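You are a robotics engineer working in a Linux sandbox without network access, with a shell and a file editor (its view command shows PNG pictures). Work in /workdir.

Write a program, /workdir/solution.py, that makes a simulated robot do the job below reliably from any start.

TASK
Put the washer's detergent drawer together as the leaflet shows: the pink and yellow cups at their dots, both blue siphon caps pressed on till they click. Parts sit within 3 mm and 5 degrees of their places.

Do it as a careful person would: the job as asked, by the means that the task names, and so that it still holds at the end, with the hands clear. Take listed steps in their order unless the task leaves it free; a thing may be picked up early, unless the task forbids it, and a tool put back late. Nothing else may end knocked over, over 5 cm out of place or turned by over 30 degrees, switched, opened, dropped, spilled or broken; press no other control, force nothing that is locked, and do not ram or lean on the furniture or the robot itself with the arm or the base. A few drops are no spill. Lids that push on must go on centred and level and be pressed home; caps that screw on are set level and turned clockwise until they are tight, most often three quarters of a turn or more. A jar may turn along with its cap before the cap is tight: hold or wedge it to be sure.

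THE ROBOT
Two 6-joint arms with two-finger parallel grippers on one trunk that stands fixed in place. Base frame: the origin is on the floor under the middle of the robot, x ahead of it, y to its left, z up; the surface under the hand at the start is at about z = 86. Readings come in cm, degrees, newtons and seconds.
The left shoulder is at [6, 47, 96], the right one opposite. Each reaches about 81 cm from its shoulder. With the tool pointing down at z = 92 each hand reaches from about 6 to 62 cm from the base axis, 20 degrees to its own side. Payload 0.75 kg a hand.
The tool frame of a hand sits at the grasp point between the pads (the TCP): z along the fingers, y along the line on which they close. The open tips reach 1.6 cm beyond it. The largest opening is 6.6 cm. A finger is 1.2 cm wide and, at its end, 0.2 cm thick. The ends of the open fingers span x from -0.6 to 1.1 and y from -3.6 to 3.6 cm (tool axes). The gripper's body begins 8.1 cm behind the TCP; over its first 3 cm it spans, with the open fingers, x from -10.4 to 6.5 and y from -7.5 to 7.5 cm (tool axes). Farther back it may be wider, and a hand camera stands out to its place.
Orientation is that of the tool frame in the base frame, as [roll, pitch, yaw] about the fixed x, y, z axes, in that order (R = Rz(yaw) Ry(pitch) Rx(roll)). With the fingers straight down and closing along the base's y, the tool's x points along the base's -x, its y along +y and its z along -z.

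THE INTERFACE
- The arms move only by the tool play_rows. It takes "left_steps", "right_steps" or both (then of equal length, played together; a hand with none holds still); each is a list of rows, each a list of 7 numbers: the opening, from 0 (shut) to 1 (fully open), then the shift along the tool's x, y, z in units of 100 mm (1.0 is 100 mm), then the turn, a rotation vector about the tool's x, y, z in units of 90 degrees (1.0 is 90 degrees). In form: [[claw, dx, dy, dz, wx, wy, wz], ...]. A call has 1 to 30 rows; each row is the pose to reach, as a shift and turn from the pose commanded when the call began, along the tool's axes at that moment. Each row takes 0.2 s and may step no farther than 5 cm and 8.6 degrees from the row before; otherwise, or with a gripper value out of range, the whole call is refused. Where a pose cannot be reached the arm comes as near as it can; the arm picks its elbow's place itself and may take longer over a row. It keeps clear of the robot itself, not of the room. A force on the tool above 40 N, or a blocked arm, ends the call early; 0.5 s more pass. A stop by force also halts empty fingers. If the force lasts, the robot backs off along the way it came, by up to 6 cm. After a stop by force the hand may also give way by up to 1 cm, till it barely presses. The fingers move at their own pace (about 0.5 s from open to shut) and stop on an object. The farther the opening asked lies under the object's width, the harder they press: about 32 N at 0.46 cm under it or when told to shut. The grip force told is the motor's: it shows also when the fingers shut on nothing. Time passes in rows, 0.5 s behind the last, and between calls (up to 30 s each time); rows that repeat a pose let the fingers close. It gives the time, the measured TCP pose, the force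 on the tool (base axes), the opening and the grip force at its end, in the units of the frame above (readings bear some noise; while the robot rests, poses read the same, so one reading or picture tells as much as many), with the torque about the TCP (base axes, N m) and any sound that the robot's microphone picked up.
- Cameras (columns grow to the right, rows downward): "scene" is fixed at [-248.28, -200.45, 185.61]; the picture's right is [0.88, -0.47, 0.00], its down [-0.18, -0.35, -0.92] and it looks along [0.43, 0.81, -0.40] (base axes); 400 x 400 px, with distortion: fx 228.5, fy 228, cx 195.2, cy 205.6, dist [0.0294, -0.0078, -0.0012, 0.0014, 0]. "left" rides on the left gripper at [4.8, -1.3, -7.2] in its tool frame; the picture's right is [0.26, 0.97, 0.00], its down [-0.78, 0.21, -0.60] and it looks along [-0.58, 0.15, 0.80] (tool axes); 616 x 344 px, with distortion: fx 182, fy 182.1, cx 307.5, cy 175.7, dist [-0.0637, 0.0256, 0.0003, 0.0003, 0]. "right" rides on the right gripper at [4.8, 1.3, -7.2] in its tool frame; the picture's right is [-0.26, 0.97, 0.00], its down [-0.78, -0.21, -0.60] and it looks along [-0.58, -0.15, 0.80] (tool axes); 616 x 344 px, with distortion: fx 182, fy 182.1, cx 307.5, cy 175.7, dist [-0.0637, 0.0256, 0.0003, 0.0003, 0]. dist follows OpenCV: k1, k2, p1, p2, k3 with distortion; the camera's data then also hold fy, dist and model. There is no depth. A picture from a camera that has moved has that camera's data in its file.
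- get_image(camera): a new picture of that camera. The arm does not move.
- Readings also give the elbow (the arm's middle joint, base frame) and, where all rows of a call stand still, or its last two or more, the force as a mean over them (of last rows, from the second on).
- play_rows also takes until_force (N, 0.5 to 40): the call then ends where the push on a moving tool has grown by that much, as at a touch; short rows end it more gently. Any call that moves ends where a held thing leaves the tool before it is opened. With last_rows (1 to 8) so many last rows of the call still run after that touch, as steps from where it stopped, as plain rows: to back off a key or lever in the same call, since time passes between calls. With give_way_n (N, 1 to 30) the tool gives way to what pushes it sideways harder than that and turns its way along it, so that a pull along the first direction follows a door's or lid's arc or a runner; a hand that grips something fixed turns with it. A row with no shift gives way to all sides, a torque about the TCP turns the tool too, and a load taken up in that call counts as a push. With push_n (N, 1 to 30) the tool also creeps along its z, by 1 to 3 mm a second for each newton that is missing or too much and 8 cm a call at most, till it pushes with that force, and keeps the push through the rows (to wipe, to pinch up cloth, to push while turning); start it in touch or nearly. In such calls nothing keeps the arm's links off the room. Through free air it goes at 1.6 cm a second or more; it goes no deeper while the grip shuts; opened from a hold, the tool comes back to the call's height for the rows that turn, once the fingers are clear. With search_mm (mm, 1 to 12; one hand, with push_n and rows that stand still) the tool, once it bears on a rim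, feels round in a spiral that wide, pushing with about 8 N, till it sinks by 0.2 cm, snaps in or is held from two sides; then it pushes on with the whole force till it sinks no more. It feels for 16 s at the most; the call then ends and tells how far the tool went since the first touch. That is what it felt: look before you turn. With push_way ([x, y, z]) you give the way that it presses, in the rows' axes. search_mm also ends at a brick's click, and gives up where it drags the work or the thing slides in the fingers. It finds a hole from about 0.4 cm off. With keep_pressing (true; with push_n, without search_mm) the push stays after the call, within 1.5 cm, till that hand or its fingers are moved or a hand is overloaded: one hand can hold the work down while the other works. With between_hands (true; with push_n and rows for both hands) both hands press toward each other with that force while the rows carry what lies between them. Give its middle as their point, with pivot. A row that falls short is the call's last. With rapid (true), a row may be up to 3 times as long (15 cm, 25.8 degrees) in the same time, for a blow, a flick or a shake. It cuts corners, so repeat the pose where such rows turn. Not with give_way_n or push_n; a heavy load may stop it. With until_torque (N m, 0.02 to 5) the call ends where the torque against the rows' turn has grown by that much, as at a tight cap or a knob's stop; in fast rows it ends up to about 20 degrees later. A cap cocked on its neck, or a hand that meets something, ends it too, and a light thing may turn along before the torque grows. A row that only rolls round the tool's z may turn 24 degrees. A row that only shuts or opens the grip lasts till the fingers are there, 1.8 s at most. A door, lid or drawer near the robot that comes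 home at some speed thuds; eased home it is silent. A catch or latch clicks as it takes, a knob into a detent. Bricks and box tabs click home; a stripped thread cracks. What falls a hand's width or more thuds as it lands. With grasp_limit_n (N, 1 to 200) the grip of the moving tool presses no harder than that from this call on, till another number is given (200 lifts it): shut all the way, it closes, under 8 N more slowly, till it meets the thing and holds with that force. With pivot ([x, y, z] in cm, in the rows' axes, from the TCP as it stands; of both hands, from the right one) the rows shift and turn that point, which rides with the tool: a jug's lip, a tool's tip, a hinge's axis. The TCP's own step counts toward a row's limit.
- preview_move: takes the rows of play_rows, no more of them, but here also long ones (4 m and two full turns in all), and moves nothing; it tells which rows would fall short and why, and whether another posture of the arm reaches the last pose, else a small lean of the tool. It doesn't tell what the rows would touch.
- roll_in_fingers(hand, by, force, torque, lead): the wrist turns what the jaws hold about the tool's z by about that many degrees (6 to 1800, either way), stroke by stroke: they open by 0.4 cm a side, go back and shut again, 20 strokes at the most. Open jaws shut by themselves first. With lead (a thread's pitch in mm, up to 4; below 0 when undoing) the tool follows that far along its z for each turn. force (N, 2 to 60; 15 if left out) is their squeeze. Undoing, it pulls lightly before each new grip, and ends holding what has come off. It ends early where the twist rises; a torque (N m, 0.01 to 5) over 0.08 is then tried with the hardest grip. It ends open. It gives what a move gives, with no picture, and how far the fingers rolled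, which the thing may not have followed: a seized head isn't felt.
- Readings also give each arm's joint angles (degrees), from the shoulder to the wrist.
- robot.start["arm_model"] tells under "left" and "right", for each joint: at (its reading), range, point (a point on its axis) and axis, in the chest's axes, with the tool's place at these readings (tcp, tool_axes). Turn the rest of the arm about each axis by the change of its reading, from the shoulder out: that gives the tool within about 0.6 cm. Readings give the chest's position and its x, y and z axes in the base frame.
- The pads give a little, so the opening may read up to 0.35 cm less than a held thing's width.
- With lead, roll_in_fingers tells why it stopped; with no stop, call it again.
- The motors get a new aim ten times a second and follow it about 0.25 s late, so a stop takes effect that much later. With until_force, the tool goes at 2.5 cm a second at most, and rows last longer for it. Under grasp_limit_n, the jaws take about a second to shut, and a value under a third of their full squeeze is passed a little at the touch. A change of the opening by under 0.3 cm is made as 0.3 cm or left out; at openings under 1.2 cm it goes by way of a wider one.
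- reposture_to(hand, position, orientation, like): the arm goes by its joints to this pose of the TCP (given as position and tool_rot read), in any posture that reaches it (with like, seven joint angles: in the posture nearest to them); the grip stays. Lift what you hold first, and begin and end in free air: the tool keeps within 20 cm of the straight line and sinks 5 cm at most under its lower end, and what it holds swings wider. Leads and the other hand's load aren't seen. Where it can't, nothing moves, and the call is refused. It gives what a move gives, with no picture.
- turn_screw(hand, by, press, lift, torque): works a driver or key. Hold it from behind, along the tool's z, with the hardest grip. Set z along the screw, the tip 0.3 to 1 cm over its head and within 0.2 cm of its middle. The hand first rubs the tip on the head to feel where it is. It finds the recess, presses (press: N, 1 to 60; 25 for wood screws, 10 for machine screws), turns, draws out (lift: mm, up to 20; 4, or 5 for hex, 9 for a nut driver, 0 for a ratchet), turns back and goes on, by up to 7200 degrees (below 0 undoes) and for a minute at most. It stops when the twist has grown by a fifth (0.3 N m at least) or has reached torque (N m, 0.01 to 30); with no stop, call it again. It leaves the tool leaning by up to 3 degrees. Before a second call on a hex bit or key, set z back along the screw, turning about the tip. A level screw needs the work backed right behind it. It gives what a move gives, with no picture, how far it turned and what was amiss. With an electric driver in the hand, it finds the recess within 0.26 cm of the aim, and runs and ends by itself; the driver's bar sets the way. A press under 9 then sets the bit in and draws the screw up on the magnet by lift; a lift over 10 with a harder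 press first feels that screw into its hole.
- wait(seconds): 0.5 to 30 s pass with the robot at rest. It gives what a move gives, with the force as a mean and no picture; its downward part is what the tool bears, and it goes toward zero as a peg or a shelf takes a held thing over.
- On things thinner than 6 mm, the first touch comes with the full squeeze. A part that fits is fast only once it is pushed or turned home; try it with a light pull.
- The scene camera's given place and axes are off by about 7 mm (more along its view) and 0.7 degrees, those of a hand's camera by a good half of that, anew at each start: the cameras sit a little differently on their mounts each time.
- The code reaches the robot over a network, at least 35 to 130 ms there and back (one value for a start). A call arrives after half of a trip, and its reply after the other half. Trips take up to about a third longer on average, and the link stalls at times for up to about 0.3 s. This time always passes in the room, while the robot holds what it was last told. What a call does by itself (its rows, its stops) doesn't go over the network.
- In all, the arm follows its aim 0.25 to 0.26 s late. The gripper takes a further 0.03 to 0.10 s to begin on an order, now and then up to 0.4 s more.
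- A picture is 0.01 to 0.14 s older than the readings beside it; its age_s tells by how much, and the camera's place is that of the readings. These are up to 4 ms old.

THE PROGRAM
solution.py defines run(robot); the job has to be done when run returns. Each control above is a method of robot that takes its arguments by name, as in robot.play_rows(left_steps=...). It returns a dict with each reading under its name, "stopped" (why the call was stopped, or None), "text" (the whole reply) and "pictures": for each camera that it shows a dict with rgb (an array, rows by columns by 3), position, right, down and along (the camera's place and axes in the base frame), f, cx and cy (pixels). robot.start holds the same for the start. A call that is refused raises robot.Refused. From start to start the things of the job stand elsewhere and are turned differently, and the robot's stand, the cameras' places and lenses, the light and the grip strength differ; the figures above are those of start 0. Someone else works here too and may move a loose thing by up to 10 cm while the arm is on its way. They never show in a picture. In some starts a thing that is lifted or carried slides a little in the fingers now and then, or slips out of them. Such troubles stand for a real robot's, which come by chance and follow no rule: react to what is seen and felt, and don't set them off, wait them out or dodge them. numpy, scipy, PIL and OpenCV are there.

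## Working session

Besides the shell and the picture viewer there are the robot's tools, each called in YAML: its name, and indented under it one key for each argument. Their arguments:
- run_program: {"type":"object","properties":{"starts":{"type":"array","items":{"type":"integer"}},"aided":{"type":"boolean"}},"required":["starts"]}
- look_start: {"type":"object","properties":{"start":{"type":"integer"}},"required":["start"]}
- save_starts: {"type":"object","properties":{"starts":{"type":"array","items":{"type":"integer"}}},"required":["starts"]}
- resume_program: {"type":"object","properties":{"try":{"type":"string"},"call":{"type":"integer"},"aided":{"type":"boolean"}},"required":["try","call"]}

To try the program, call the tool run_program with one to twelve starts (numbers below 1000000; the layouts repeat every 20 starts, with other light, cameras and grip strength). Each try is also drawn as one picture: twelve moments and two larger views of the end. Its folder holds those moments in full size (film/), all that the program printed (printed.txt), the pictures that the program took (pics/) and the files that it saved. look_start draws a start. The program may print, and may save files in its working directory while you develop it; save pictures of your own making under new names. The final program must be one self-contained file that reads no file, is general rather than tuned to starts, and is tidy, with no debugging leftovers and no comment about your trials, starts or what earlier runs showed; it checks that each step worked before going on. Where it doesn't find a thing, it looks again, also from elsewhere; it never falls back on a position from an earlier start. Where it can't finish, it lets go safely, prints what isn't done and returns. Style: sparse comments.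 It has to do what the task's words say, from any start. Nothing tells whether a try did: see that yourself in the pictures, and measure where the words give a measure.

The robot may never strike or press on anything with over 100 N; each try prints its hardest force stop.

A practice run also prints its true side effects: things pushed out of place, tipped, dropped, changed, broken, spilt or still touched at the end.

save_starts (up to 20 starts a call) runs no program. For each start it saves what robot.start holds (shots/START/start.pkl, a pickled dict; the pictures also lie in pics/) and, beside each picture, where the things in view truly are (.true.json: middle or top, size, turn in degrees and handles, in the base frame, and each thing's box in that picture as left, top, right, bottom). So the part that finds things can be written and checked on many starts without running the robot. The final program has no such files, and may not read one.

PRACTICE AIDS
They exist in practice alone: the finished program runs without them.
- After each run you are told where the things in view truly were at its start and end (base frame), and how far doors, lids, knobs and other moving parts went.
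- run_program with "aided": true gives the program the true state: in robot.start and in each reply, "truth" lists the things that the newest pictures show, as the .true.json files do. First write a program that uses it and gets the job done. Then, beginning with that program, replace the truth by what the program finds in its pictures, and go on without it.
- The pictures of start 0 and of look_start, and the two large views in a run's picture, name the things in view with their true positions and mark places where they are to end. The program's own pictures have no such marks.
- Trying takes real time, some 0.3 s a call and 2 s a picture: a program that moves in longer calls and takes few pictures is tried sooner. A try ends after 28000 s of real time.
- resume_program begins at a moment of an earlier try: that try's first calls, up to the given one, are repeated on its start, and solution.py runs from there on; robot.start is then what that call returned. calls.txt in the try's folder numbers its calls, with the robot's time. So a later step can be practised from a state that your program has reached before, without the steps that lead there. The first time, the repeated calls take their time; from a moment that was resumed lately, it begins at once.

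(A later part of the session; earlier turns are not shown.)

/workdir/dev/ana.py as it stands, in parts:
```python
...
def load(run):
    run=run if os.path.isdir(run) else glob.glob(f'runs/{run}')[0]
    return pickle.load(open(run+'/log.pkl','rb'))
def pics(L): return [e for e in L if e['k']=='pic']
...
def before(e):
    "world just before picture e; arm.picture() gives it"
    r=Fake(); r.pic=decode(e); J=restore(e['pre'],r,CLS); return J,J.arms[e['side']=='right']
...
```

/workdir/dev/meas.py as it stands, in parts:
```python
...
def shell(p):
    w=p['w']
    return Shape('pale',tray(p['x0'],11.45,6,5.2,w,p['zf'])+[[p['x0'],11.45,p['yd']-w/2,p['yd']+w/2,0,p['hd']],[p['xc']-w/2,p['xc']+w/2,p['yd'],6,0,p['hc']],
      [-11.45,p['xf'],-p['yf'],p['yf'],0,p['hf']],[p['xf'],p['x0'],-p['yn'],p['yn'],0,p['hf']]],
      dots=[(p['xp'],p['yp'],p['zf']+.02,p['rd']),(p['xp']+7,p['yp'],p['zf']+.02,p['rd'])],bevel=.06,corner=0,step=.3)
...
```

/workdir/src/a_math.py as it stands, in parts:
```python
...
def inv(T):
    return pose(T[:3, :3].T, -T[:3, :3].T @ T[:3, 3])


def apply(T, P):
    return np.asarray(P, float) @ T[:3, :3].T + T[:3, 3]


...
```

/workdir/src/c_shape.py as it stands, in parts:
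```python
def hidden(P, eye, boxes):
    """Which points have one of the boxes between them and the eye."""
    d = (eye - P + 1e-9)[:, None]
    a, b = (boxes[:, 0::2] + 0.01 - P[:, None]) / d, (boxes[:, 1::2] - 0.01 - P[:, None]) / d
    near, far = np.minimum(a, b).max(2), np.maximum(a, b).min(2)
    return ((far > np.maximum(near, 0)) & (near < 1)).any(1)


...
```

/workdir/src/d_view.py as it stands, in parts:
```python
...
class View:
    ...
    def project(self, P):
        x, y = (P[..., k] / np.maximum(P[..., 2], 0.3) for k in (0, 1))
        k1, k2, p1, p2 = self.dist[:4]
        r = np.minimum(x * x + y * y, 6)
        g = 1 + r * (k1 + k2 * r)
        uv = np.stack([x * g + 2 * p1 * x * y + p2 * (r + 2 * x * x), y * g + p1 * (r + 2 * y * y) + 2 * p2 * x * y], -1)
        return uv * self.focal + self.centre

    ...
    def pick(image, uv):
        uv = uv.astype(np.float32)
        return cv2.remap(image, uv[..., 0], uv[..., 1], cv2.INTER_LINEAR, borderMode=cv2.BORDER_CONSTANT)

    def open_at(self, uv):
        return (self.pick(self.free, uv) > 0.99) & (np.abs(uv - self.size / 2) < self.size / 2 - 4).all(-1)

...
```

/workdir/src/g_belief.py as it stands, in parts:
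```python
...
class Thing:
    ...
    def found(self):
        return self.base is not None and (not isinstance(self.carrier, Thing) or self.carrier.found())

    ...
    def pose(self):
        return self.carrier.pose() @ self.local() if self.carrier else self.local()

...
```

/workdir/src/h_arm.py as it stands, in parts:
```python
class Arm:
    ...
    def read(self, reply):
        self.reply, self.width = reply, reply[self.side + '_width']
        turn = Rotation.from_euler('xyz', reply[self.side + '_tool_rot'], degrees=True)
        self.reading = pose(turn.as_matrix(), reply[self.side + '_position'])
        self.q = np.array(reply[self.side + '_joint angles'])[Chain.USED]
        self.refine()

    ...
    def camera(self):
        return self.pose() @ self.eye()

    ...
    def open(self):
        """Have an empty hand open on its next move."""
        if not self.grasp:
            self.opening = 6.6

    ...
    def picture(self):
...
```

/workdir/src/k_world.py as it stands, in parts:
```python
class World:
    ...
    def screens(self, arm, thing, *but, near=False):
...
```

```bash
cd /workdir; cat src/o_job.py src/i_plan.py; cat dev/harness.py dev/x3.py dev/build.sh dev/n.sh
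```

```text
class Job(Hands):
    """Puts the parts into the shell in the leaflet's order."""

    def __init__(self, robot):
        super().__init__(robot)
        self.seats, self.done, self.clicked, self.dots = dict(SEATS), [], set(), None
        self.penalty = {name: np.zeros((2, len(kind.grasps))) for name, kind in KINDS.items()}

    def planner(self):
        loose = {t.name: t.pose() for t in self.known() if t.name not in self.done}
        seated = {name: self.things[name].local() for name in self.done}
        held = next((t.name for t in self.known() if t.carrier in self.arms), None)
        return Planner(self.arms, loose, seated, {n: T for n, T in self.seats.items() if n not in self.done}, self.field, self.penalty, held)

    def read_dots(self):
        """Learn from above the shell which dot has which colour."""
        shell, spots = self.shell, np.array([[x, CHANNEL, FLOOR] for x in DOTS])
        arm = self.inspect(apply(shell.pose(), spots.mean(0)), 21, -Z) or self.busy
        self.expect(arm, shell)
        uv = self.view.project(apply(inv(arm.camera()) @ shell.pose(), spots[:, None] + [[0, 0, 0], X, -X, Y, -Y]))
        pink, yellow = [self.view.pick(self.view.tone[colour] * self.view.free, uv).mean(1) for colour in CUPS]
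        note('DOTS', pink, yellow)
        vote = (pink - yellow) @ [1, -1]
        if abs(vote) < 0.3:
            shell.forget()
            raise Lost('the dots cannot be seen')
        self.dots = list(CUPS)[::int(np.sign(vote))]
        self.seats.update({colour: shift(spot) for colour, spot in zip(self.dots, spots)})

    def orient(self, cap):
        """Look at an end of a lying cap, to learn which one is open."""
        for end in sorted((1, -1), key=lambda end: end * cap.pose()[0, 2]):
            arm = self.inspect(cap.middle(), 13, -end * cap.pose()[:3, 2] - 1.1 * Z)
            if arm:
                self.expect(arm, cap)
                T = inv(arm.camera()) @ cap.pose() @ shift((1 + end) * 1.85 * Z)
                ring = np.array([rot(Z, a)[:, 0] for a in range(0, 360, 20)])
                inner, outer = [np.median(self.view.pick(self.view.smooth.mean(2), self.view.project(apply(T, r * ring))[None])) for r in (0.3, 0.78)]
                facing = angle(end * T[:3, 2], -T[:3, 3])
                note('END', cap.name, end, facing, float(inner / outer))
                if facing < 68:
                    if (inner < 0.8 * outer) == (end > 0):
                        cap.rest(cap.pose() @ shift(3.7 * Z) @ pose(rot(Y, 180)), 0.2, 2)
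                    cap.sided = True
                    return

    def sits(self, part):
        """Look whether a part is in its seat; in doubt, look again from a better place."""
        arm, seat = self.busy, self.seats[part.name]
        for again in (False, True):
            if again:
                part.doubt(*part.jolt())
                arm = self.inspect(part.middle(), 16) or arm
            self.expect(arm, self.shell)
            score, = self.look(arm, part)
            miss = log6(inv(seat @ part.kind.nearest(seat, part.local())) @ part.local())
            note('SITS', part.name, score, miss)
            if part.kind is CAP:
                miss *= [0.6, 0.6, 0.5, 0.6, 0.6, 0]
            if (score or 0) > FAIR and np.abs(miss[:3]).max() < 0.3 and np.abs(miss[3:]).max() < (2.7 if part.kind is COVER else 4.5):
                part.put(shift([np.clip((part.local() - seat)[0, 3], -0.1, 0.1), 0, 0]) @ seat, self.shell, 0.07, 0.04, 0.04, 0.4, 0.4, 0.6)
                return True
        if (score or 0) <= FAIR:
            part.forget()
            raise Lost(f'the {part.name} is not in its seat')
        return False

    def place(self, part):
        """Do the next pick and place that brings a part nearer to its seat."""
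        lying = part.kind is CAP and not part.carrier and tipped(part.pose()) > 45
        if lying and not part.sided:
            self.orient(part)
        mover, way, spot = self.planner().choose(part.name, blind=lying and not part.sided)
        note('PLAN', part.name, mover, way.cost, way.arm.side, way.grasp.tilt, way.grasp.width, None if spot is None else spot[:2, 3])
        try:
            self.move(self.things[mover], way, spot)
        except Trouble as trouble:
            alike = [g.width == way.grasp.width and abs(g.tilt - way.grasp.tilt) <= 10 for g in KINDS[mover].grasps]
            self.penalty[mover][self.arms.index(way.arm)] += (1.5 if isinstance(trouble, Lost) else 5) * np.array(alike)
            raise

    def move(self, thing, way, spot):
        arm = way.arm
        if thing.carrier is not arm:
            self.take(thing, way)
            if thing is self.shell:
                return self.slide(arm, spot)
            self.lift(arm, 3)
            self.look(arm, thing)
        if spot is not None:
            return self.set_down(arm, thing, spot)
        base = self.things[self.dots[thing.name == 'cap 2']] if thing.kind is CAP else self.shell
        seat, clicks = self.seats[thing.name], arm.clicks
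        self.fit_in(arm, thing, base, seat if base is self.shell else shift((seat[2, 3] - FLOOR) * Z))
        if arm.clicks > clicks:
            self.clicked.add(thing.name)

    def advance(self, part):
        for thing in self.things.values():
            if thing.base is None and (thing.last is not None or thing in (part, self.shell)):
                self.locate(thing)
        if not self.dots:
            self.read_dots()
        elif part.carrier is not self.shell or not self.sits(part):
            self.place(part)
        elif part.kind is CAP and part.name not in self.clicked:
            if not self.press(part):
                raise Trouble(f'the {part.name} did not click')
            self.clicked.add(part.name)
        else:
            self.done.append(part.name)

    def recover(self):
        """Bring the working hand to a state from which any step can start."""
        arm = self.busy
        if arm is None:
            return
        thing = self.held(arm)
        if thing and (thing is self.shell or arm.empty()):
            thing.forget()
            arm.grasp = None
        if not arm.grasp and arm.opening < min(6, arm.width + 0.3):
            arm.fingers(arm.width + 1)
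        rise = BENCH + 13 - arm.pose()[2, 3]
        if rise > 2:
            self.lift(arm, rise)

    def work(self):
        self.survey()
        troubles = 0
        for name in SEATS:
            for _ in range(20):
                if name in self.done or troubles > 12:
                    break
                mark('next ' + name)
                try:
                    self.advance(self.things[name])
                except Trouble as trouble:
                    note('TROUBLE', trouble)
                    troubles += 1
                    self.recover()
            if name not in self.done:
                break
        self.park()
        print(len(self.done), 'done; troubles', troubles)


@lru_cache(None)
def hand_points(opening):
    """Points on the fingers and the gripper's body in the tool frame, and the room each needs."""
    fingers = [[x, side * (opening / 2 + y), 1.6 - t] for t in (0, 0.5, 1, 1.5, 2, 2.7, 3.4, 4.2, 5, 6, 7, 8, 9) for side in (-1, 1)
               for x in (-0.07 - 0.35 * t, 0.39, 0.84 + 0.21 * t + 0.8 * (t > 5.5)) for y in (0, min(0.26 + 0.41 * t, 2.8))]
    body = [[x, y, z] for x0, x1, half, z0, z1 in ((-2.6, 2.4, 7.6, -10.1, -7.6), (-10.8, -3, 3, -13.7, -9.7), (3, 6.6, 2, -9.2, -7.1))
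            for x in np.linspace(x0, x1, int((x1 - x0) / 1.5) + 2) for y in np.linspace(-half, half, int(half / 0.75) + 2) for z in (z0, z1)]
    return np.array(fingers + body), np.r_[[0.05] * len(fingers), [0.6] * len(body)]


class Scene:
    """Obstacles: (kind, pose) pairs, the bench, and the clutter behind the line x = back."""

    def __init__(self, items, back):
        self.items, self.back = items, back
        self.solids = [(inv(T), apply(T, kind.middle), kind.radius, kind.bulk) for kind, T in items]

    def plus(self, *items):
        return Scene(self.items + list(items), self.back)

    def gaps(self, P, cap=3.0):
        x, z = P[:, 0] - self.back, P[:, 2] - BENCH
        gap = np.minimum(cap, np.minimum(np.maximum(11 - x, z - 20), np.maximum(2 - x, z - 4.5)))
        for to_local, middle, radius, boxes in self.solids:
            near = np.linalg.norm(P - middle, axis=1) < radius + cap
            if near.any():
                gap[near] = np.minimum(gap[near], gap_to(apply(to_local, P[near]), boxes))
        return gap

    def room(self, chain, q, opening, load=None):
        """Clearance of the fingers and their load, and of the rest of the arm, beyond what they need."""
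        elbow, wrist, T = chain.joints(q)
        points, need = hand_points(round(opening, 1))
        if load is not None:
            points, need = np.vstack([points, load]), np.r_[need, np.zeros(len(load))]
        P = apply(T, points)
        gap = np.minimum(self.gaps(P), P[:, 2] - BENCH - 0.1) - need
        links = np.vstack([wrist + np.linspace(0, 8, 4)[:, None] * T[:3, 2], np.linspace(wrist, elbow, 14)])
        return gap[need < 0.5].min(), min(gap[need > 0.5].min(), self.gaps(links, 7.0).min() - 4.0)


def raised(chain, T, rise):
    """Joint angles for a pose lifted by rise, drawn in toward the shoulder as far as that takes."""
    inward = unit((chain.shoulder - T[:3, 3]) * [1, 1, 0])
    for back in np.arange(0, 30, 1.5):
        q = chain.ik(shift(rise * Z + back * inward) @ T)
        if q is not None and q[2] - chain.crook > 16 and q[4] < chain.limits[4, 1] - 2:
            return q
    return None


def route(arm, goal, scene, load):
    """The shortest of some paths in joint angles that keeps clear of the scene."""
    chain, start = arm.chain, arm.angles()
    ends = [chain.fk(q) for q in (start, goal)]
    near = [min(scene.room(chain, q, arm.span(), load)) - 0.25 for q in (start, goal)]

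    def samples(path):
        return np.vstack([np.linspace(a, b, int(np.abs((b - a) / [2, 2, 2, 4, 4, 8]).max()) + 2) for a, b in zip([start, *path], path)])

    def shortfall(path):
        worst = 0
        for q in samples(path):
            at = chain.fk(q)[:3, 3]
            need = min(2.0, *[gap + 0.2 * np.linalg.norm(at - T[:3, 3]) for gap, T in zip(near, ends)])
            worst = max(worst, need - min(scene.room(chain, q, arm.span(), load)))
            if worst > best[0]:
                break
        return worst

    def roundabout():
        for _ in range(400):
            vias = [raised(chain, shift(RNG.normal(0, RNG.choice([2, 6, 12]), 3) * [1, 1, 0]) @ T, RNG.uniform(0, 16)) for T in ends]
            if best[0] > 0.6 and all(q is not None for q in vias):
                yield [*vias, goal]

    paths, low = [[goal]], min(T[2, 3] for T in ends)
    for height in low + np.array([2.5, 5, 8, 12, 17, 23, 29]):
        a, b = [raised(chain, T, max(0, height - T[2, 3])) for T in ends]
        if a is not None and b is not None:
            between_ends = (a + b) / 2
            paths += [[a, goal], [b, goal], [a, b, goal]] + [[a, between_ends + [0, -lean, lean, 0, 0, 0], b, goal] for lean in (10, 25)]
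    paths.sort(key=lambda path: np.abs(np.diff([start, *path], axis=0) / [2, 2, 2, 4, 4, 8]).max(1).sum())
    best = 3, None
    for path in chain_of(paths, roundabout()):
        worst = shortfall(path)
        if worst < best[0] - 0.05:
            best = worst, path
        if worst <= 0:
            break
    if best[0] > 1.5:
        raise Trouble('no free way for the arm')
    return best[1]


def aimed(yaw, tilt, point):
    return pose(rot(Z, yaw) @ rot(Y, 180 - tilt), point)


def vantages(arm, point, distance, scene, way=None):
    """Postures, easiest first, from which the camera sees a point clear of the fingers; if given, looking along way."""
    ray = unit([-0.22, 0, 1])
    T = np.array([aimed(yaw, tilt, point) for yaw in range(0, 360, 15) for tilt in range(-30, 46, 15)]) @ shift(-arm.lens[:3, 3] - distance * ray)
    wanted, leeway = (unit([0.3, 0, -1]), 25) if way is None else (unit(way), 12)
    q = arm.chain.solve(T)
    cost = arm.chain.strain(q) + (np.degrees(np.arccos(np.clip(T[:, :3, :3] @ ray @ wanted, -1, 1))) / leeway) ** 2
    return ((cost[k], q[k]) for k in np.argsort(cost) if cost[k] < np.inf and min(scene.room(arm.chain, q[k], 6.6)) > 1.5)


@lru_cache(64)
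def variants(kind, options, rolls):
    """For each grasp in every turn and roll: the level tool pose, the rolled one, and what the roll costs."""
    level = np.array([[turn @ g.tool for turn in kind.turns for _ in rolls] for g in options])
    tools = np.array([[turn @ (g.rolled(roll) if roll else g.tool) for turn in kind.turns for roll in rolls] for g in options])
    return level, tools, np.tile(np.abs(rolls) / 4, len(kind.turns))


class Holds:
    """The ways in which arms can hold a part at a pose and lift it by rise; cost is by arm, grasp and variant."""

    def __init__(self, arms, kind, T, rise, picking, scene=None, options=None):
        self.grasps = options or kind.grasps
        level, tools, extra = variants(kind, tuple(self.grasps), kind.rolls if picking else (0,))
        self.arms, self.tools, self.slack = arms, T @ tools, NARROW if picking else RELEASE
        self.scene = scene.plus((kind, T)) if scene and picking else scene
        self.low, self.high = [np.array([arm.chain.solve(shift(h * Z) @ self.tools) for arm in arms]) for h in (0, rise)]
        slope, lean = np.abs((T @ level)[..., 2, 1]), np.degrees(np.arccos(np.clip(-self.tools[..., 2, 2], -1, 1)))
        self.cost = np.array([arm.chain.strain(a) + arm.chain.strain(b) for arm, a, b in zip(arms, self.low, self.high)]) / 2
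        self.cost += np.where((slope < 0.25) & (lean < np.where(self.tools[..., 2, 0] > 0, 50, 61)), (lean / 35) ** 2 + 60 * slope ** 2 + extra, np.inf)
        self.bound, self.checked = self.cost.min(2), {}

    def check(self, a, g):
        """Raise the bound for an arm and grasp to the cost of its best variant that keeps clear; gives that tool pose."""
        if (a, g) not in self.checked:
            best, chain, opening = (np.inf, None), self.arms[a].chain, self.grasps[g].width + self.slack
            for v in np.argsort(self.cost[a, g]):
                if self.cost[a, g, v] >= best[0]:
                    break
                fingers, body = self.scene.room(chain, self.low[a, g, v], opening)
                cost = self.cost[a, g, v] + 2 * max(0, 1.2 - body) + 2 * max(0, 0.3 - fingers)
                if min(fingers, body) > 0 and cost < best[0] and min(self.scene.room(chain, self.high[a, g, v], opening)) > 0:
                    best = cost, self.tools[g, v]
            self.bound[a, g], self.checked[a, g] = best
        return self.checked[a, g]


class Held:
    """The one hold of a part that is in a hand already."""

    def __init__(self, arms, kind):
        self.arms, self.grasps, self.scene, self.checked = arms, kind.grasps, None, {}
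        self.bound = np.array([[0 if arm.grasp is grasp else np.inf for grasp in self.grasps] for arm in arms])


Way = namedtuple('Way', 'cost arm grasp tools', defaults=[None] * 3)


def best_way(*ends, extra=0):
    """The cheapest arm and grasp that serve all the given holds; those without a scene are not checked for room."""
    while True:
        total = sum(end.bound for end in ends) + extra
        a, g = np.unravel_index(total.argmin(), total.shape)
        if total[a, g] == np.inf:
            return Way(np.inf)
        unchecked = [end for end in ends if end.scene and (a, g) not in end.checked]
        if not unchecked:
            return Way(total[a, g], ends[0].arms[a], ends[0].grasps[g], [end.checked.get((a, g)) for end in ends])
        unchecked[0].check(a, g)


# ---- development harness (not part of the final program) ----
import pickle, base64, zlib, traceback, time as _time
LOG = []
class Recorder:
    def __init__(self, robot):
        self._r, self.start, self.Refused, self.n, self.truth, self.pic, self.t = robot, robot.start, robot.Refused, 0, robot.start.get('truth'), None, 0
    def __getattr__(self, name):
        def call(**kw):
            r = getattr(self._r, name)(**kw)
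            self.n += 1; self.t = r.get('time_s', self.t)
            if r.get('truth'): self.truth = r['truth']
            if name == 'get_image':
                p = dict(r['pictures'][kw['camera']]); p['rgb'] = cv2.imencode('.png', p['rgb'])[1].tobytes(); self.pic = p
                LOG.append(dict(k='pic', n=self.n, side=kw['camera'], pic=p, truth=r.get('truth'), pre=snap(), tag=caller()))
            else:
                LOG.append(dict(k='move', n=self.n, name=name, kw=kw, tag=caller(), reply={k: v for k, v in r.items() if k not in ('pictures',)}))
                odd = [l for l in r['text'].split('\n') if any(w in l.lower() for w in ('sound', 'heard', 'click', 'thud'))]
                if r.get('stopped') or odd: note('REPLY', r.get('stopped'), odd)
            return r
        return call
def caller():
    return '/'.join(f.name for f in traceback.extract_stack() if f.filename.endswith('solution.py') and f.name not in ('call', 'caller', 'run', 'send', 'picture', 'wrapped', 'main'))
JOB = None
def snap():
    J = JOB
    if J is None or not hasattr(J, 'things'): return None
    ref = lambda c: None if c is None else ('arm', c.side) if isinstance(c, Arm) else ('thing', c.name)
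    plain = lambda o, skip: {k: v for k, v in vars(o).items() if k not in skip}
    return pickle.dumps(dict(x=J.belief.x, P=J.belief.P,
        arms=[{**plain(a, ('robot', 'belief', 'chain', 'reply')), 'grasp': a.grasp and next((n, k.grasps.index(a.grasp)) for n, k in KINDS.items() if a.grasp in k.grasps), 'reply': {k: v for k, v in a.reply.items() if k not in ('pictures', 'truth', 'arm_model')}, 'chain': vars(a.chain)} for a in J.arms],
        things={n: {**plain(t, ('belief', 'kind', 'carrier')), 'carrier': ref(t.carrier)} for n, t in J.things.items()},
        job={**plain(J, ('belief', 'arms', 'things', 'shell', 'busy', 'robot', 'view')), 'busy': ref(J.busy)}))
def oldgrasp(d,n,k):
    if 'penalty' in d['job'] or not n.startswith('cap') or k<6: return k
    return next(i for i,g in enumerate(CAP.grasps) if g.width<2 and g.tilt==[-55,-55,55,60,65,70,90,-90][k-6])
def restore(blob, robot, cls):
    d = pickle.loads(blob); J = cls.__new__(cls); J.belief = Belief(); J.belief.x, J.belief.P = d['x'].copy(), d['P'].copy(); J.arms = []; J.things = {}
    for v in d['arms']:
        a = Arm.__new__(Arm); vars(a).update(v); a.chain = Chain.__new__(Chain); vars(a.chain).update(v['chain']); a.robot, a.belief = robot, J.belief; a.grasp = v.get('grasp') and KINDS[v['grasp'][0]].grasps[oldgrasp(d,*v['grasp'])]; J.arms.append(a)
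    J.arms = tuple(J.arms)
    for n, v in d['things'].items():
        t = Thing.__new__(Thing); t.sided=False; vars(t).update(v); t.kind, t.belief = KINDS[n], J.belief; J.things[n] = t
    deref = lambda c: None if c is None else J.arms[c[1] == 'right'] if c[0] == 'arm' else J.things[c[1]]
    for t in J.things.values(): t.carrier = deref(t.carrier)
    J.penalty = {name: np.zeros((2, len(kind.grasps))) for name, kind in KINDS.items()}; vars(J).update(d['job']); J.busy = deref(J.busy); J.shell = J.things['shell']; J.robot = robot
    return J
NOTES = []
def note(*a):
    NOTES.append(f'[{REC.n}] ' + ' '.join(np.array2string(x, precision=2, suppress_small=True, max_line_width=200) if isinstance(x, np.ndarray) else f'{x:.2f}' if isinstance(x, float) else str(x) for x in a))
def mark(name): LOG.append(dict(k='mark', n=REC.n, name=name, state=snap())); note('MARK', name)
_look = Crew.look
def wrapped(self, arm, *things):
    before = [t.pose() for t in things]; a0 = arm.pose()
    r = _look(self, arm, *things); LOG[-1]['post'] = snap(); LOG[-1]['scores'] = dict(zip([t.name for t in things], r))
    note('look', LOG[-1]['tag'].split('/')[-3:-1], *[x for t, s, T in zip(things, r, before) for x in (t.name, s if s is None else float(s), log6(inv(inv(a0) @ T) @ inv(arm.pose()) @ t.pose()))])
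    return r
Crew.look = wrapped
def develop(robot, cls, body, blob=None):
    global JOB, REC
    REC = Recorder(robot); t0 = _time.time()
    try:
        if blob: JOB = restore(zlib.decompress(base64.b64decode(blob[0])), REC, cls); REC.n = blob[1]
        else: JOB = cls(REC)
        body(JOB)
    except Exception:
        note(traceback.format_exc()); print(traceback.format_exc()[-150:])
    LOG.append(dict(k='mark', n=REC.n, name='end', state=snap()))
    note('real', _time.time() - t0, 'cpu', _time.process_time(), 'sim', float(REC.t))
    pickle.dump(LOG, open('log.pkl', 'wb')); open('notes.txt', 'w').write('\n'.join(NOTES) + '\n')
def run(robot):
    develop(robot, Job, Job.work)
#!/bin/bash
# usage: dev/build.sh [extra files]; concatenates src + extras into solution.py
cd /workdir; cat src/*.py "$@" > solution.py; python3 -m py_compile solution.py
#!/bin/bash
# usage: n.sh RUN [pattern]  -> compact notes
grep -E "${2:-.}" runs/$1/notes.txt | grep -Ev "^(left_|right_|time_s|left joints|right joints|chest|heard)" | sed 's/  */ /g; s/\[ /[/g; s/ \]/]/g; s/\b0\././g' | cut -c1-${3:-150}
```

```bash
cd /workdir; cat src/d_view.py dev/last.py dev/ana.py; ls runs | tail -20
```

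```text
def ramp(x, low, high):
    return np.clip((x - low) / (high - low), 0, 1)


class View:
    """One picture of a hand camera."""

    def __init__(self, picture):
        self.rgb = picture['rgb']
        self.size = np.array(self.rgb.shape[1::-1])
        self.focal = np.array([picture['f'], picture['fy']])
        self.centre = np.array([picture['cx'], picture['cy']])
        self.dist = picture['dist']
        self.smooth = cv2.GaussianBlur(self.rgb.astype(np.float32), (0, 0), 0.6)
        self.free = np.ones(self.rgb.shape[:2], np.float32)
        r, g, b = np.log(cv2.GaussianBlur(self.smooth, (0, 0), 0.6) + 4).transpose(2, 0, 1)
        red, warm = r - g, (r + g) / 2 - b
        self.warm = warm
        self.tone = {'pink': ramp(red - 0.5 * warm, 0.08, 0.2) * ramp(b - g, -0.16, -0.06),
                     'yellow': ramp(warm - 2 * red, 0.15, 0.35) * ramp(red, -0.12, -0.02),
                     'green': ramp(-red, 0.12, 0.25) * ramp(warm, -0.05, 0.08),
                     'blue': ramp(-warm, 0.12, 0.3)}
        plain = 1 - np.max(list(self.tone.values()), 0)
        tint, upper = warm + 0.4 * red, slice(0, self.size[1] * 2 // 5)
        wood = np.clip(np.percentile(tint[upper], 65), 0.14, 0.42)
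        self.tone['dark'] = ramp(g - np.percentile(g[upper], 70), -0.35, -0.8)
        self.tone['pale'] = plain * ramp(tint, 0.85 * wood, 0.45 * wood)
        self.tone['brown'] = plain * ramp(tint, wood + 0.05, wood + 0.2)

    def project(self, P):
        x, y = (P[..., k] / np.maximum(P[..., 2], 0.3) for k in (0, 1))
        k1, k2, p1, p2 = self.dist[:4]
        r = np.minimum(x * x + y * y, 6)
        g = 1 + r * (k1 + k2 * r)
        uv = np.stack([x * g + 2 * p1 * x * y + p2 * (r + 2 * x * x), y * g + p1 * (r + 2 * y * y) + 2 * p2 * x * y], -1)
        return uv * self.focal + self.centre

    def cover(self, hulls):
        """Mask what the given convex point sets, in the camera's frame, hide."""
        for P in hulls:
            P = (P[:, None, None] + (P[None, :, None] - P[:, None, None]) * np.linspace(0, 0.5, 6)[:, None]).reshape(-1, 3)
            cv2.fillConvexPoly(self.free, cv2.convexHull(self.project(P[P[:, 2] > 0.5]).round().astype(np.int32)), 0)
        self.free = cv2.erode(self.free, np.ones((5, 5), np.uint8))

    @staticmethod
    def pick(image, uv):
        uv = uv.astype(np.float32)
        return cv2.remap(image, uv[..., 0], uv[..., 1], cv2.INTER_LINEAR, borderMode=cv2.BORDER_CONSTANT)

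    def open_at(self, uv):
        return (self.pick(self.free, uv) > 0.99) & (np.abs(uv - self.size / 2) < self.size / 2 - 4).all(-1)

    def edges_across(self, uv, normal, sort, colour, reach):
        """Strength of the edges along each normal, every half pixel, and their exact offsets."""
        s = np.arange(-reach - 1, reach + 1.1, 0.5)
        line = uv[:, None] + s[:, None] * normal[:, None]
        aside = normal[:, None, ::-1] * [1.2, -1.2]
        values = sum(self.pick(self.smooth, line + k * aside) for k in (-1, 0, 1)) / 3
        step = (values[:, 2:] - values[:, :-2]) / (values[:, 1:-1].mean(2, keepdims=True) + 25)
        light = step.mean(2)
        hue = np.linalg.norm(step - light[..., None], axis=2)
        darker = (sort == RIM) & (colour in ('pale', 'pink', 'yellow', 'green'))
        light = np.where(darker[:, None] & (light > 0), 0.4 * light, light)
        light = np.where((colour == 'dark') & (light < 0), 0, light)
        size = np.hypot(np.where(sort[:, None] == DOT, 0, light), 2 * hue * (colour != 'dark'))
        a, b, c = size[:, :-2], size[:, 1:-1], size[:, 2:]
        line = line[:, 2:-2]
        inner = self.pick(self.tone[colour], line - 1.5 * normal[:, None])
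        outer = self.pick(self.tone[colour], line + 1.5 * normal[:, None])
        match = np.where(sort[:, None] == OUTLINE, inner * (1 - 0.35 * outer), inner)
        if colour == 'blue':  # the glossy cap takes on the colour round it, but stays the bluer of the two
            bluer = self.pick(self.warm, line + 2 * normal[:, None]) - self.pick(self.warm, line - 2 * normal[:, None])
            match = np.where(sort[:, None] == OUTLINE, ramp(bluer, 0.03, 0.2), inner)
        floor = 0.45 if colour in ('pale', 'brown') else 0.1
        strength = (b >= a) * (b > c) * b * b / (b * b + 0.03 ** 2) * (floor + (1 - floor) * match) * self.open_at(line)
        return strength, s[2:-2] + 0.25 * (a - c) / np.minimum(a - 2 * b + c, -1e-6) * (strength > 0)


class Sighting:
    """The edges of a shape in a view, round an assumed pose."""

    def __init__(self, view, shape, T, screens=()):
        P, along, out, sort, index = shape.outline(inv(T)[:3, 3])
        C = apply(T, P)
        uv = view.project(C)
        tangent = view.project(apply(T, P + 0.02 * along)) - uv
        keep = view.open_at(uv[None])[0] & (C[:, 2] > 2) & (np.linalg.norm(tangent, axis=1) > 0.03)
        for S, boxes in screens:
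            keep[keep] &= ~hidden(apply(inv(S), C[keep]), inv(S)[:3, 3], boxes)
        P, C, out, self.uv, self.sort, self.index = P[keep], C[keep], out[keep], uv[keep], sort[keep], index[keep]
        normal = unit(tangent[keep][:, ::-1] * [1, -1])
        self.normal = normal * np.where(((view.project(apply(T, P + 0.02 * out)) - self.uv) * normal).sum(1) < 0, -1, 1)[:, None]
        slope = np.stack([((view.project(C + 0.01 * T[:3, k]) - self.uv) * self.normal).sum(1) / 0.01 for k in range(3)], 1)
        self.J = np.hstack([slope, np.radians(np.cross(P, slope))])
        self.weight = np.minimum(np.linalg.norm(tangent[keep], axis=1) / 0.02 / 8, 1) * np.where(self.sort == CREASE, 0.4, 1)
        self.view, self.colour, self.count = view, shape.colour, len(P)

    def scan(self, reach):
        self.reach = reach
        self.strength, self.offset = self.view.edges_across(self.uv, self.normal, self.sort, self.colour, reach)

    def search(self, mean, cov):
        """The change of pose that lays most of the outline on edges, by sampling from coarse to fine."""
        share, prior = self.weight / self.weight.sum(), np.linalg.inv(cov)
        bend, rows = self.J.T @ (share[:, None] * self.J), np.arange(self.count)
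        trust = min(80, 0.8 * self.weight.sum())
        trials = np.vstack([mean, np.zeros(6), RNG.multivariate_normal(mean, 1.5 * cov, 800)])
        for blur in [b for b in (5, 3.5, 2.4) if b < self.reach / 3] + [1.7, 1.2, 0.9, 0.7]:
            bell = np.exp(-0.5 * (np.arange(-int(5 * blur), int(5 * blur) + 1) / (2 * blur)) ** 2)
            padded = np.pad(self.strength, ((0, 0), (len(bell) // 2,) * 2))
            field = np.max([v * padded[:, k:k + self.strength.shape[1]] for k, v in enumerate(bell)], 0)
            field[:, [0, -1]] = 0
            at = np.clip(2 * (trials @ self.J.T + self.reach) + 0.5, 0, field.shape[1] - 1).astype(int)
            score = trust * field[rows, at] @ share - 0.5 * (((trials - mean) @ prior) * (trials - mean)).sum(1)
            best = trials[np.argsort(-score)[:50]]
            spread = np.linalg.inv(prior + 12 * bend / blur ** 2)
            trials = np.vstack([best, np.repeat(best, 10, 0) + RNG.multivariate_normal(np.zeros(6), (spread + spread.T) / 2, 500)])
        return best[0]

    def settle(self, mean, cov):
        """Robust least squares on the nearest edges: the change, the picture's information on it, the share of edges met."""
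        J = np.c_[self.J, self.sort == OUTLINE]  # last unknown: by how many pixels blur swells the silhouette
        prior, mean, d = block_diag(np.linalg.inv(cov), SWELL ** -2), np.r_[mean, 0], np.zeros(7)
        for width in (1.2, 1.0, 0.8, 0.7, 0.7):
            miss = self.offset - (J @ d)[:, None]
            pull = self.strength * np.exp(-0.5 * (miss / width) ** 2)
            nearest = np.arange(self.count), pull.argmax(1)
            w = self.weight * pull[nearest]
            H = J.T @ (w[:, None] * J)
            g = J.T @ (w * self.offset[nearest])
            d = np.linalg.solve(H + prior, g + prior @ mean)
        self.met = pull[nearest]
        self.swell = d[6]
        share = H[:6, 6] / (H[6, 6] + prior[6, 6])
        return d[:6], H[:6, :6] - np.outer(share, H[6, :6]), g[:6] - share * g[6], w.sum() / self.weight.sum()


def fit(view, shape, T0, cov, screens=()):
    """Fit a shape near T0. Gives the pose, the picture's information and pull there, and how well the edges agree."""
    T, cov = T0, (cov + cov.T) / 2 + 1e-8 * np.eye(6)
    seen = Sighting(view, shape, T, screens)
    if seen.count < 12:
        return None
    reach = int(np.clip(2.8 * np.sqrt(np.percentile(((seen.J @ cov) * seen.J).sum(1), 85)), 5, 45))
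    for stage in ([reach, 8] if reach > 12 else [reach]) + [0, 0]:
        mean = log6(inv(T) @ T0)
        seen.scan(stage or 3)
        if stage:
            d = seen.search(mean, cov)
        else:
            d, H, g, quality = seen.settle(mean, cov)
            found = T, H, g, quality, seen
        T = T @ exp6(d)
        seen = Sighting(view, shape, T, screens)
        if seen.count < 12:
            return None
    return found
# usage: last.py RUN [n ...]  -> sheet of pictures with overlays (default: last 4)
exec(open('dev/ana.py').read())
L=load(sys.argv[1]); P=pics(L)
args=[a for a in sys.argv[2:] if a.lstrip('-').isdigit()]; flags=[a for a in sys.argv[2:] if a not in args]
sel=[e for e in P if str(e['n']) in args] or P[-4:]
ims=[]
for e in sel:
    J,arm=after(L,e); A=before(e)[1]; v=A.picture(); arm.q=A.q; arm.reading=A.reading
    sc=2.2 if 'z' in flags else 1.3
    im=big(v,sc) if 'raw' in flags else draw(J,arm,v,sc)
    if "z" in flags: im=crop(im,np.array([308,165])*sc,*((520,400) if "s" in flags else (800,520)))
    ims.append(im)
sheet(ims,(3 if "s" in flags else 2) if len(ims)>1 else 1,labels=[f"{e['n']} {e['tag'][-40:]}" for e in sel])
exec(open('dev/lay.py').read())
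exec(compile(open('dev/harness.py').read(),'harness','exec'))
CLS=globals().get('Job',Crew)
class Fake:
    class Refused(Exception): pass
    def get_image(s,camera): return {'pictures':{camera:s.pic}}
def load(run):
    run=run if os.path.isdir(run) else glob.glob(f'runs/{run}')[0]
    return pickle.load(open(run+'/log.pkl','rb'))
def pics(L): return [e for e in L if e['k']=='pic']
def decode(e):
    p=dict(e['pic']); p['rgb']=cv2.imdecode(np.frombuffer(p['rgb'],np.uint8),1); return p
def before(e):
    "world just before picture e; arm.picture() gives it"
    r=Fake(); r.pic=decode(e); J=restore(e['pre'],r,CLS); return J,J.arms[e['side']=='right']
def after(L,e):
    "world as the program had it after picture e, put back to the arm's pose of e"
    k=[i for i,x in enumerate(L) if x is e][0]
    nxt=next(x.get('post') or x.get('pre') or x.get('state') for x in L[k:] if (x is not e and x['k'] in('pic','mark')) or x.get('post'))
    r=Fake(); r.pic=decode(e); J=restore(nxt,r,CLS); return J,J.arms[e['side']=='right']
def truths(t):
    t=t['things'] if isinstance(t,dict) else t
    return [(KIND[o['name']][1],true_pose(o),o) for o in t or [] if o['name'] in KIND]
def errs(J,tr):
    out=''
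    for n,t in J.things.items():
        n=n[:3]+n[-1]*(t.kind is CAP)
        if t.base is None: out+=f' {n} -'; continue
        c=[T for k,T,*_ in tr if k is t.kind]
        if t.kind is CAP: e=min([np.linalg.norm(t.middle()-apply(T,CAP.middle)) for T in c] or [-1])
        else: e=min([apart(t.kind,t.pose(),T) for T in c] or [-1])
        out+=f' {n} {t.score:.2f}/{e:.1f}'
    return out
def draw(J,arm,v,sc=1.3,r=0,only=None):
    im=big(v,sc)
    for t in J.known():
        if only is None or t.name in only: dots(im,Sighting(v,t.kind.shape,inv(arm.camera())@t.pose(),J.screens(arm,t,near=True)).uv,sc,(0,0,255),r)
    return im
def alltruth(L):
    d={}
    for e in pics(L):
        for k,T,o in truths(e['truth']): d[(o['name'],tuple(o['centre']))]=(k,T,o)
    return list(d.values())
012_start19
012_start5
013_start19
013_start5
014_start19
014_start5
015_start0
015_start1
015_start2
015_start3
015_start4
015_start6
016_start10
016_start11
016_start12
016_start2
016_start4
016_start7
016_start8
016_start9
```

```bash
cd /workdir; export OMP_NUM_THREADS=1; dev/n.sh 016_start9 "PLAN|TROUBLE|LOCATE|SITS|RECAL|shell" 170 | awk -F'[][]' '$2>295 && $2<375' | cut -c1-170; python3 dev/last.py 016_start9 322 329 333 334
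```

```text
[297] look ['insert', 'go'] shell .62 [-.17 -.18 -.11 -.3 .23 .24] strainer .54 [-. .02 -. .26 -.03 -.19]
[299] look ['insert', 'go'] shell .65 [-.03 -.05 .12 -.17 -.1 -.13] strainer .58 [-. .01 . .09 -.03 -.15]
[301] look ['<genexpr>', 'go'] shell .64 [-. .01 -.05 -.08 -.17 .06] strainer .63 [-. .03 . .26 -.02 -.12]
[303] look ['<genexpr>', 'go'] shell .59 [.01 -.15 .02 -.15 -.09 -.35] strainer .67 [.01 .05 . .4 -.09 -.01]
[305] look ['<genexpr>', 'go'] shell .58 [-.09 .13 -.03 .02 -.2 .34] strainer .69 [.01 -.01 -. -.1 -.03 .29]
[307] look ['<genexpr>', 'go'] shell .21 [.02 .05 .03 .01 .04 -.08] strainer .29 [. . . -. . -.]
[310] look ['sits', 'expect'] shell .72 [.03 -.08 .03 -.17 .01 .04]
[311] SITS strainer .56 [-.19 .01 .07 -.32 1.26 .69]
[311] PLAN panel panel 2.21 right 10 1.40 None
[322] look ['fit_in', 'expect'] shell .15 [.01 .01 -.15 -.04 .15 -.09]
[322] TROUBLE the shell is not where it was
[324] LOCATE shell 0 .44
[327] LOCATE shell 1 .57
[327] PLAN panel panel 2.18 right 10 1.40 None
[329] look ['fit_in', 'expect'] shell .16 [.06 .01 . .02 -. -.06]
[329] TROUBLE the shell is not where it was
[331] LOCATE shell 0 .57
[331] PLAN panel panel 3.68 right 10 1.40 None
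[333] look ['fit_in', 'expect'] shell .05 [-.07 -.34 -.33 -.7 .17 -.06]
[333] TROUBLE the shell is not where it was
[335] LOCATE shell 0 .00
[338] LOCATE shell 1 .45
[341] LOCATE shell 2 .40
[341] PLAN panel panel .13 right 10 1.40 [29.39 -2.7]
[349] PLAN panel panel 1.09 left 15 1.40 None
[361] look ['fit_in', 'expect'] shell None [-.12 .05 -.23 .2 -.02 .33]
[362] look ['move', 'fit_in'] shell None [. -. . -. -. -.] panel .69 [.02 .01 -. .05 -.09 -.02]
[364] look ['insert', 'go'] shell None [-.08 -.1 -.07 -.09 .12 .04] panel .69 [.01 .01 -. .01 -.06 -.]
[366] look ['<genexpr>', 'go'] shell None [-.06 -.11 -.09 -.12 .09 -.01] panel .72 [.01 .01 -. -. -.08 -.01]
[368] look ['<genexpr>', 'go'] shell None [-.09 -.1 -.05 -.1 .09 .05] panel .73 [.01 -. -.01 -.07 -.08 .04]
[370] look ['<genexpr>', 'go'] shell None [-.09 -.11 -.08 -.09 .16 .03] panel .76 [-. .01 -. -.04 .02 .]
[372] look ['<genexpr>', 'go'] shell None [-.08 -.09 -.08 -.04 .16 .05] panel .75 [-. .01 -. -.07 .03 -.]
```

View /workdir/dev/v.png

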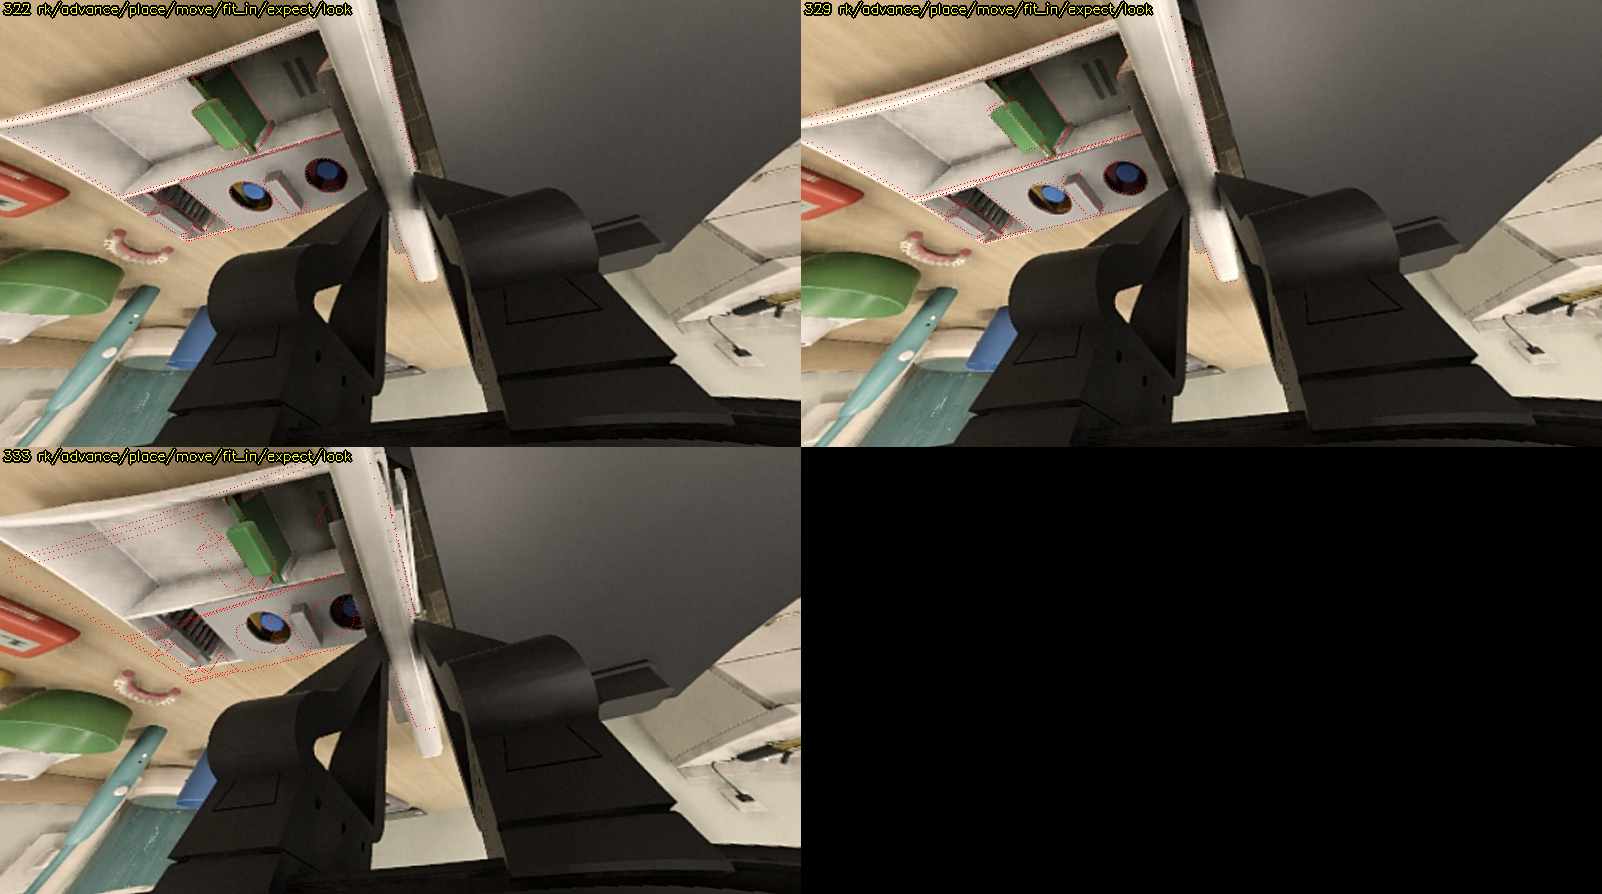

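```bash
cd /workdir; export OMP_NUM_THREADS=1; cat > dev/t1.py <<'E'
exec(open('dev/ana.py').read())
for run in sys.argv[1:]:
    L=load(run); out={'left':[],'right':[]}
    for e in pics(L):
        if not e['pre']: continue
        J,A=before(e); v=A.picture()
        r,g,b=np.log(cv2.GaussianBlur(v.smooth,(0,0),0.6)+4).transpose(2,0,1)
        tint=(r+g)/2-b+0.4*(r-g)
        old=np.percentile(tint[:v.size[1]*2//5],65)
        G=np.mgrid[26:56:1.,-20:40:1.,86:87].reshape(3,-1).T
        C=apply(inv(A.camera()),G); uv=v.project(C); ok=v.open_at(uv[None])[0]&(C[:,2]>3)
        for S,bx in J.screens(A,None): ok[ok]&=~hidden(apply(inv(S),C[ok]),inv(S)[:3,3],bx)
        new=np.median(v.pick(tint,uv[ok][None])) if ok.sum()>50 else np.nan
        lum=np.median(v.pick(g,uv[ok][None])) if ok.sum()>50 else np.nan
        pale=np.nan
        if J.shell.found():
            P=np.array([[x,y,5.2] for x in np.linspace(-10,11,30) for y in (-5.85,-0.15,5.85)]); C=apply(inv(A.camera())@J.shell.pose(),P); uv=v.project(C); ok=v.open_at(uv[None])[0]&(C[:,2]>3)&(C[:,2]<22)
            if ok.sum()>20: pale=np.median(v.pick(tint,uv[ok][None]))
        out[e['side']].append((old,new,pale,lum))
    for s,o in out.items():
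        o=np.array(o); print(run,s,len(o),*[f'{n} {np.nanpercentile(o[:,k],[2,25,50,75,98]).round(2)}' for k,n in enumerate(('old','new','pale'))])
E
python3 dev/t1.py 016_start9 016_start12 016_start10 016_start7 016_start2 016_start11 2>&1 | grep -v Warn
```

```text
  return _nanquantile_unchecked(
016_start9 left 99 old [0.12 0.25 0.29 0.33 0.39] new [0.26 0.3  0.32 0.34 0.4 ] pale [0.05 0.06 0.08 0.09 0.25]
016_start9 right 65 old [0.15 0.33 0.35 0.37 0.43] new [0.34 0.35 0.37 0.39 0.4 ] pale [0.1  0.12 0.13 0.14 0.22]
016_start12 left 136 old [0.17 0.28 0.34 0.37 0.46] new [0.26 0.34 0.36 0.37 0.41] pale [0.11 0.13 0.14 0.16 0.27]
016_start12 right 59 old [0.18 0.23 0.27 0.29 0.33] new [0.2  0.23 0.25 0.27 0.34] pale [-0.01 -0.    0.    0.01  0.04]
016_start10 left 157 old [0.07 0.23 0.26 0.27 0.3 ] new [0.23 0.26 0.27 0.29 0.32] pale [0.01 0.02 0.04 0.05 0.16]
016_start10 right 20 old [0.25 0.35 0.37 0.4  0.43] new [0.29 0.37 0.38 0.4  0.41] pale [0.07 0.14 0.14 0.16 0.26]
016_start7 left 112 old [0.07 0.14 0.17 0.2  0.23] new [0.13 0.15 0.17 0.19 0.26] pale [-0.04 -0.02 -0.01  0.    0.07]
016_start7 right 55 old [0.13 0.2  0.29 0.32 0.45] new [0.25 0.27 0.29 0.3  0.46] pale [0.05 0.06 0.06 0.08 0.14]
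016_start2 left 140 old [0.05 0.16 0.23 0.27 0.35] new [0.14 0.22 0.26 0.27 0.3 ] pale [0.   0.03 0.05 0.07 0.2 ]
016_start2 right 89 old [0.32 0.34 0.34 0.36 0.48] new [0.28 0.33 0.35 0.35 0.36] pale [0.08 0.1  0.12 0.13 0.32]
016_start11 left 146 old [0.07 0.23 0.25 0.27 0.38] new [0.21 0.25 0.26 0.27 0.28] pale [0.03 0.03 0.04 0.06 0.13]
016_start11 right 11 old [0.25 0.25 0.27 0.3  0.33] new [0.23 0.25 0.26 0.27 0.28] pale [nan nan nan nan nan]
```

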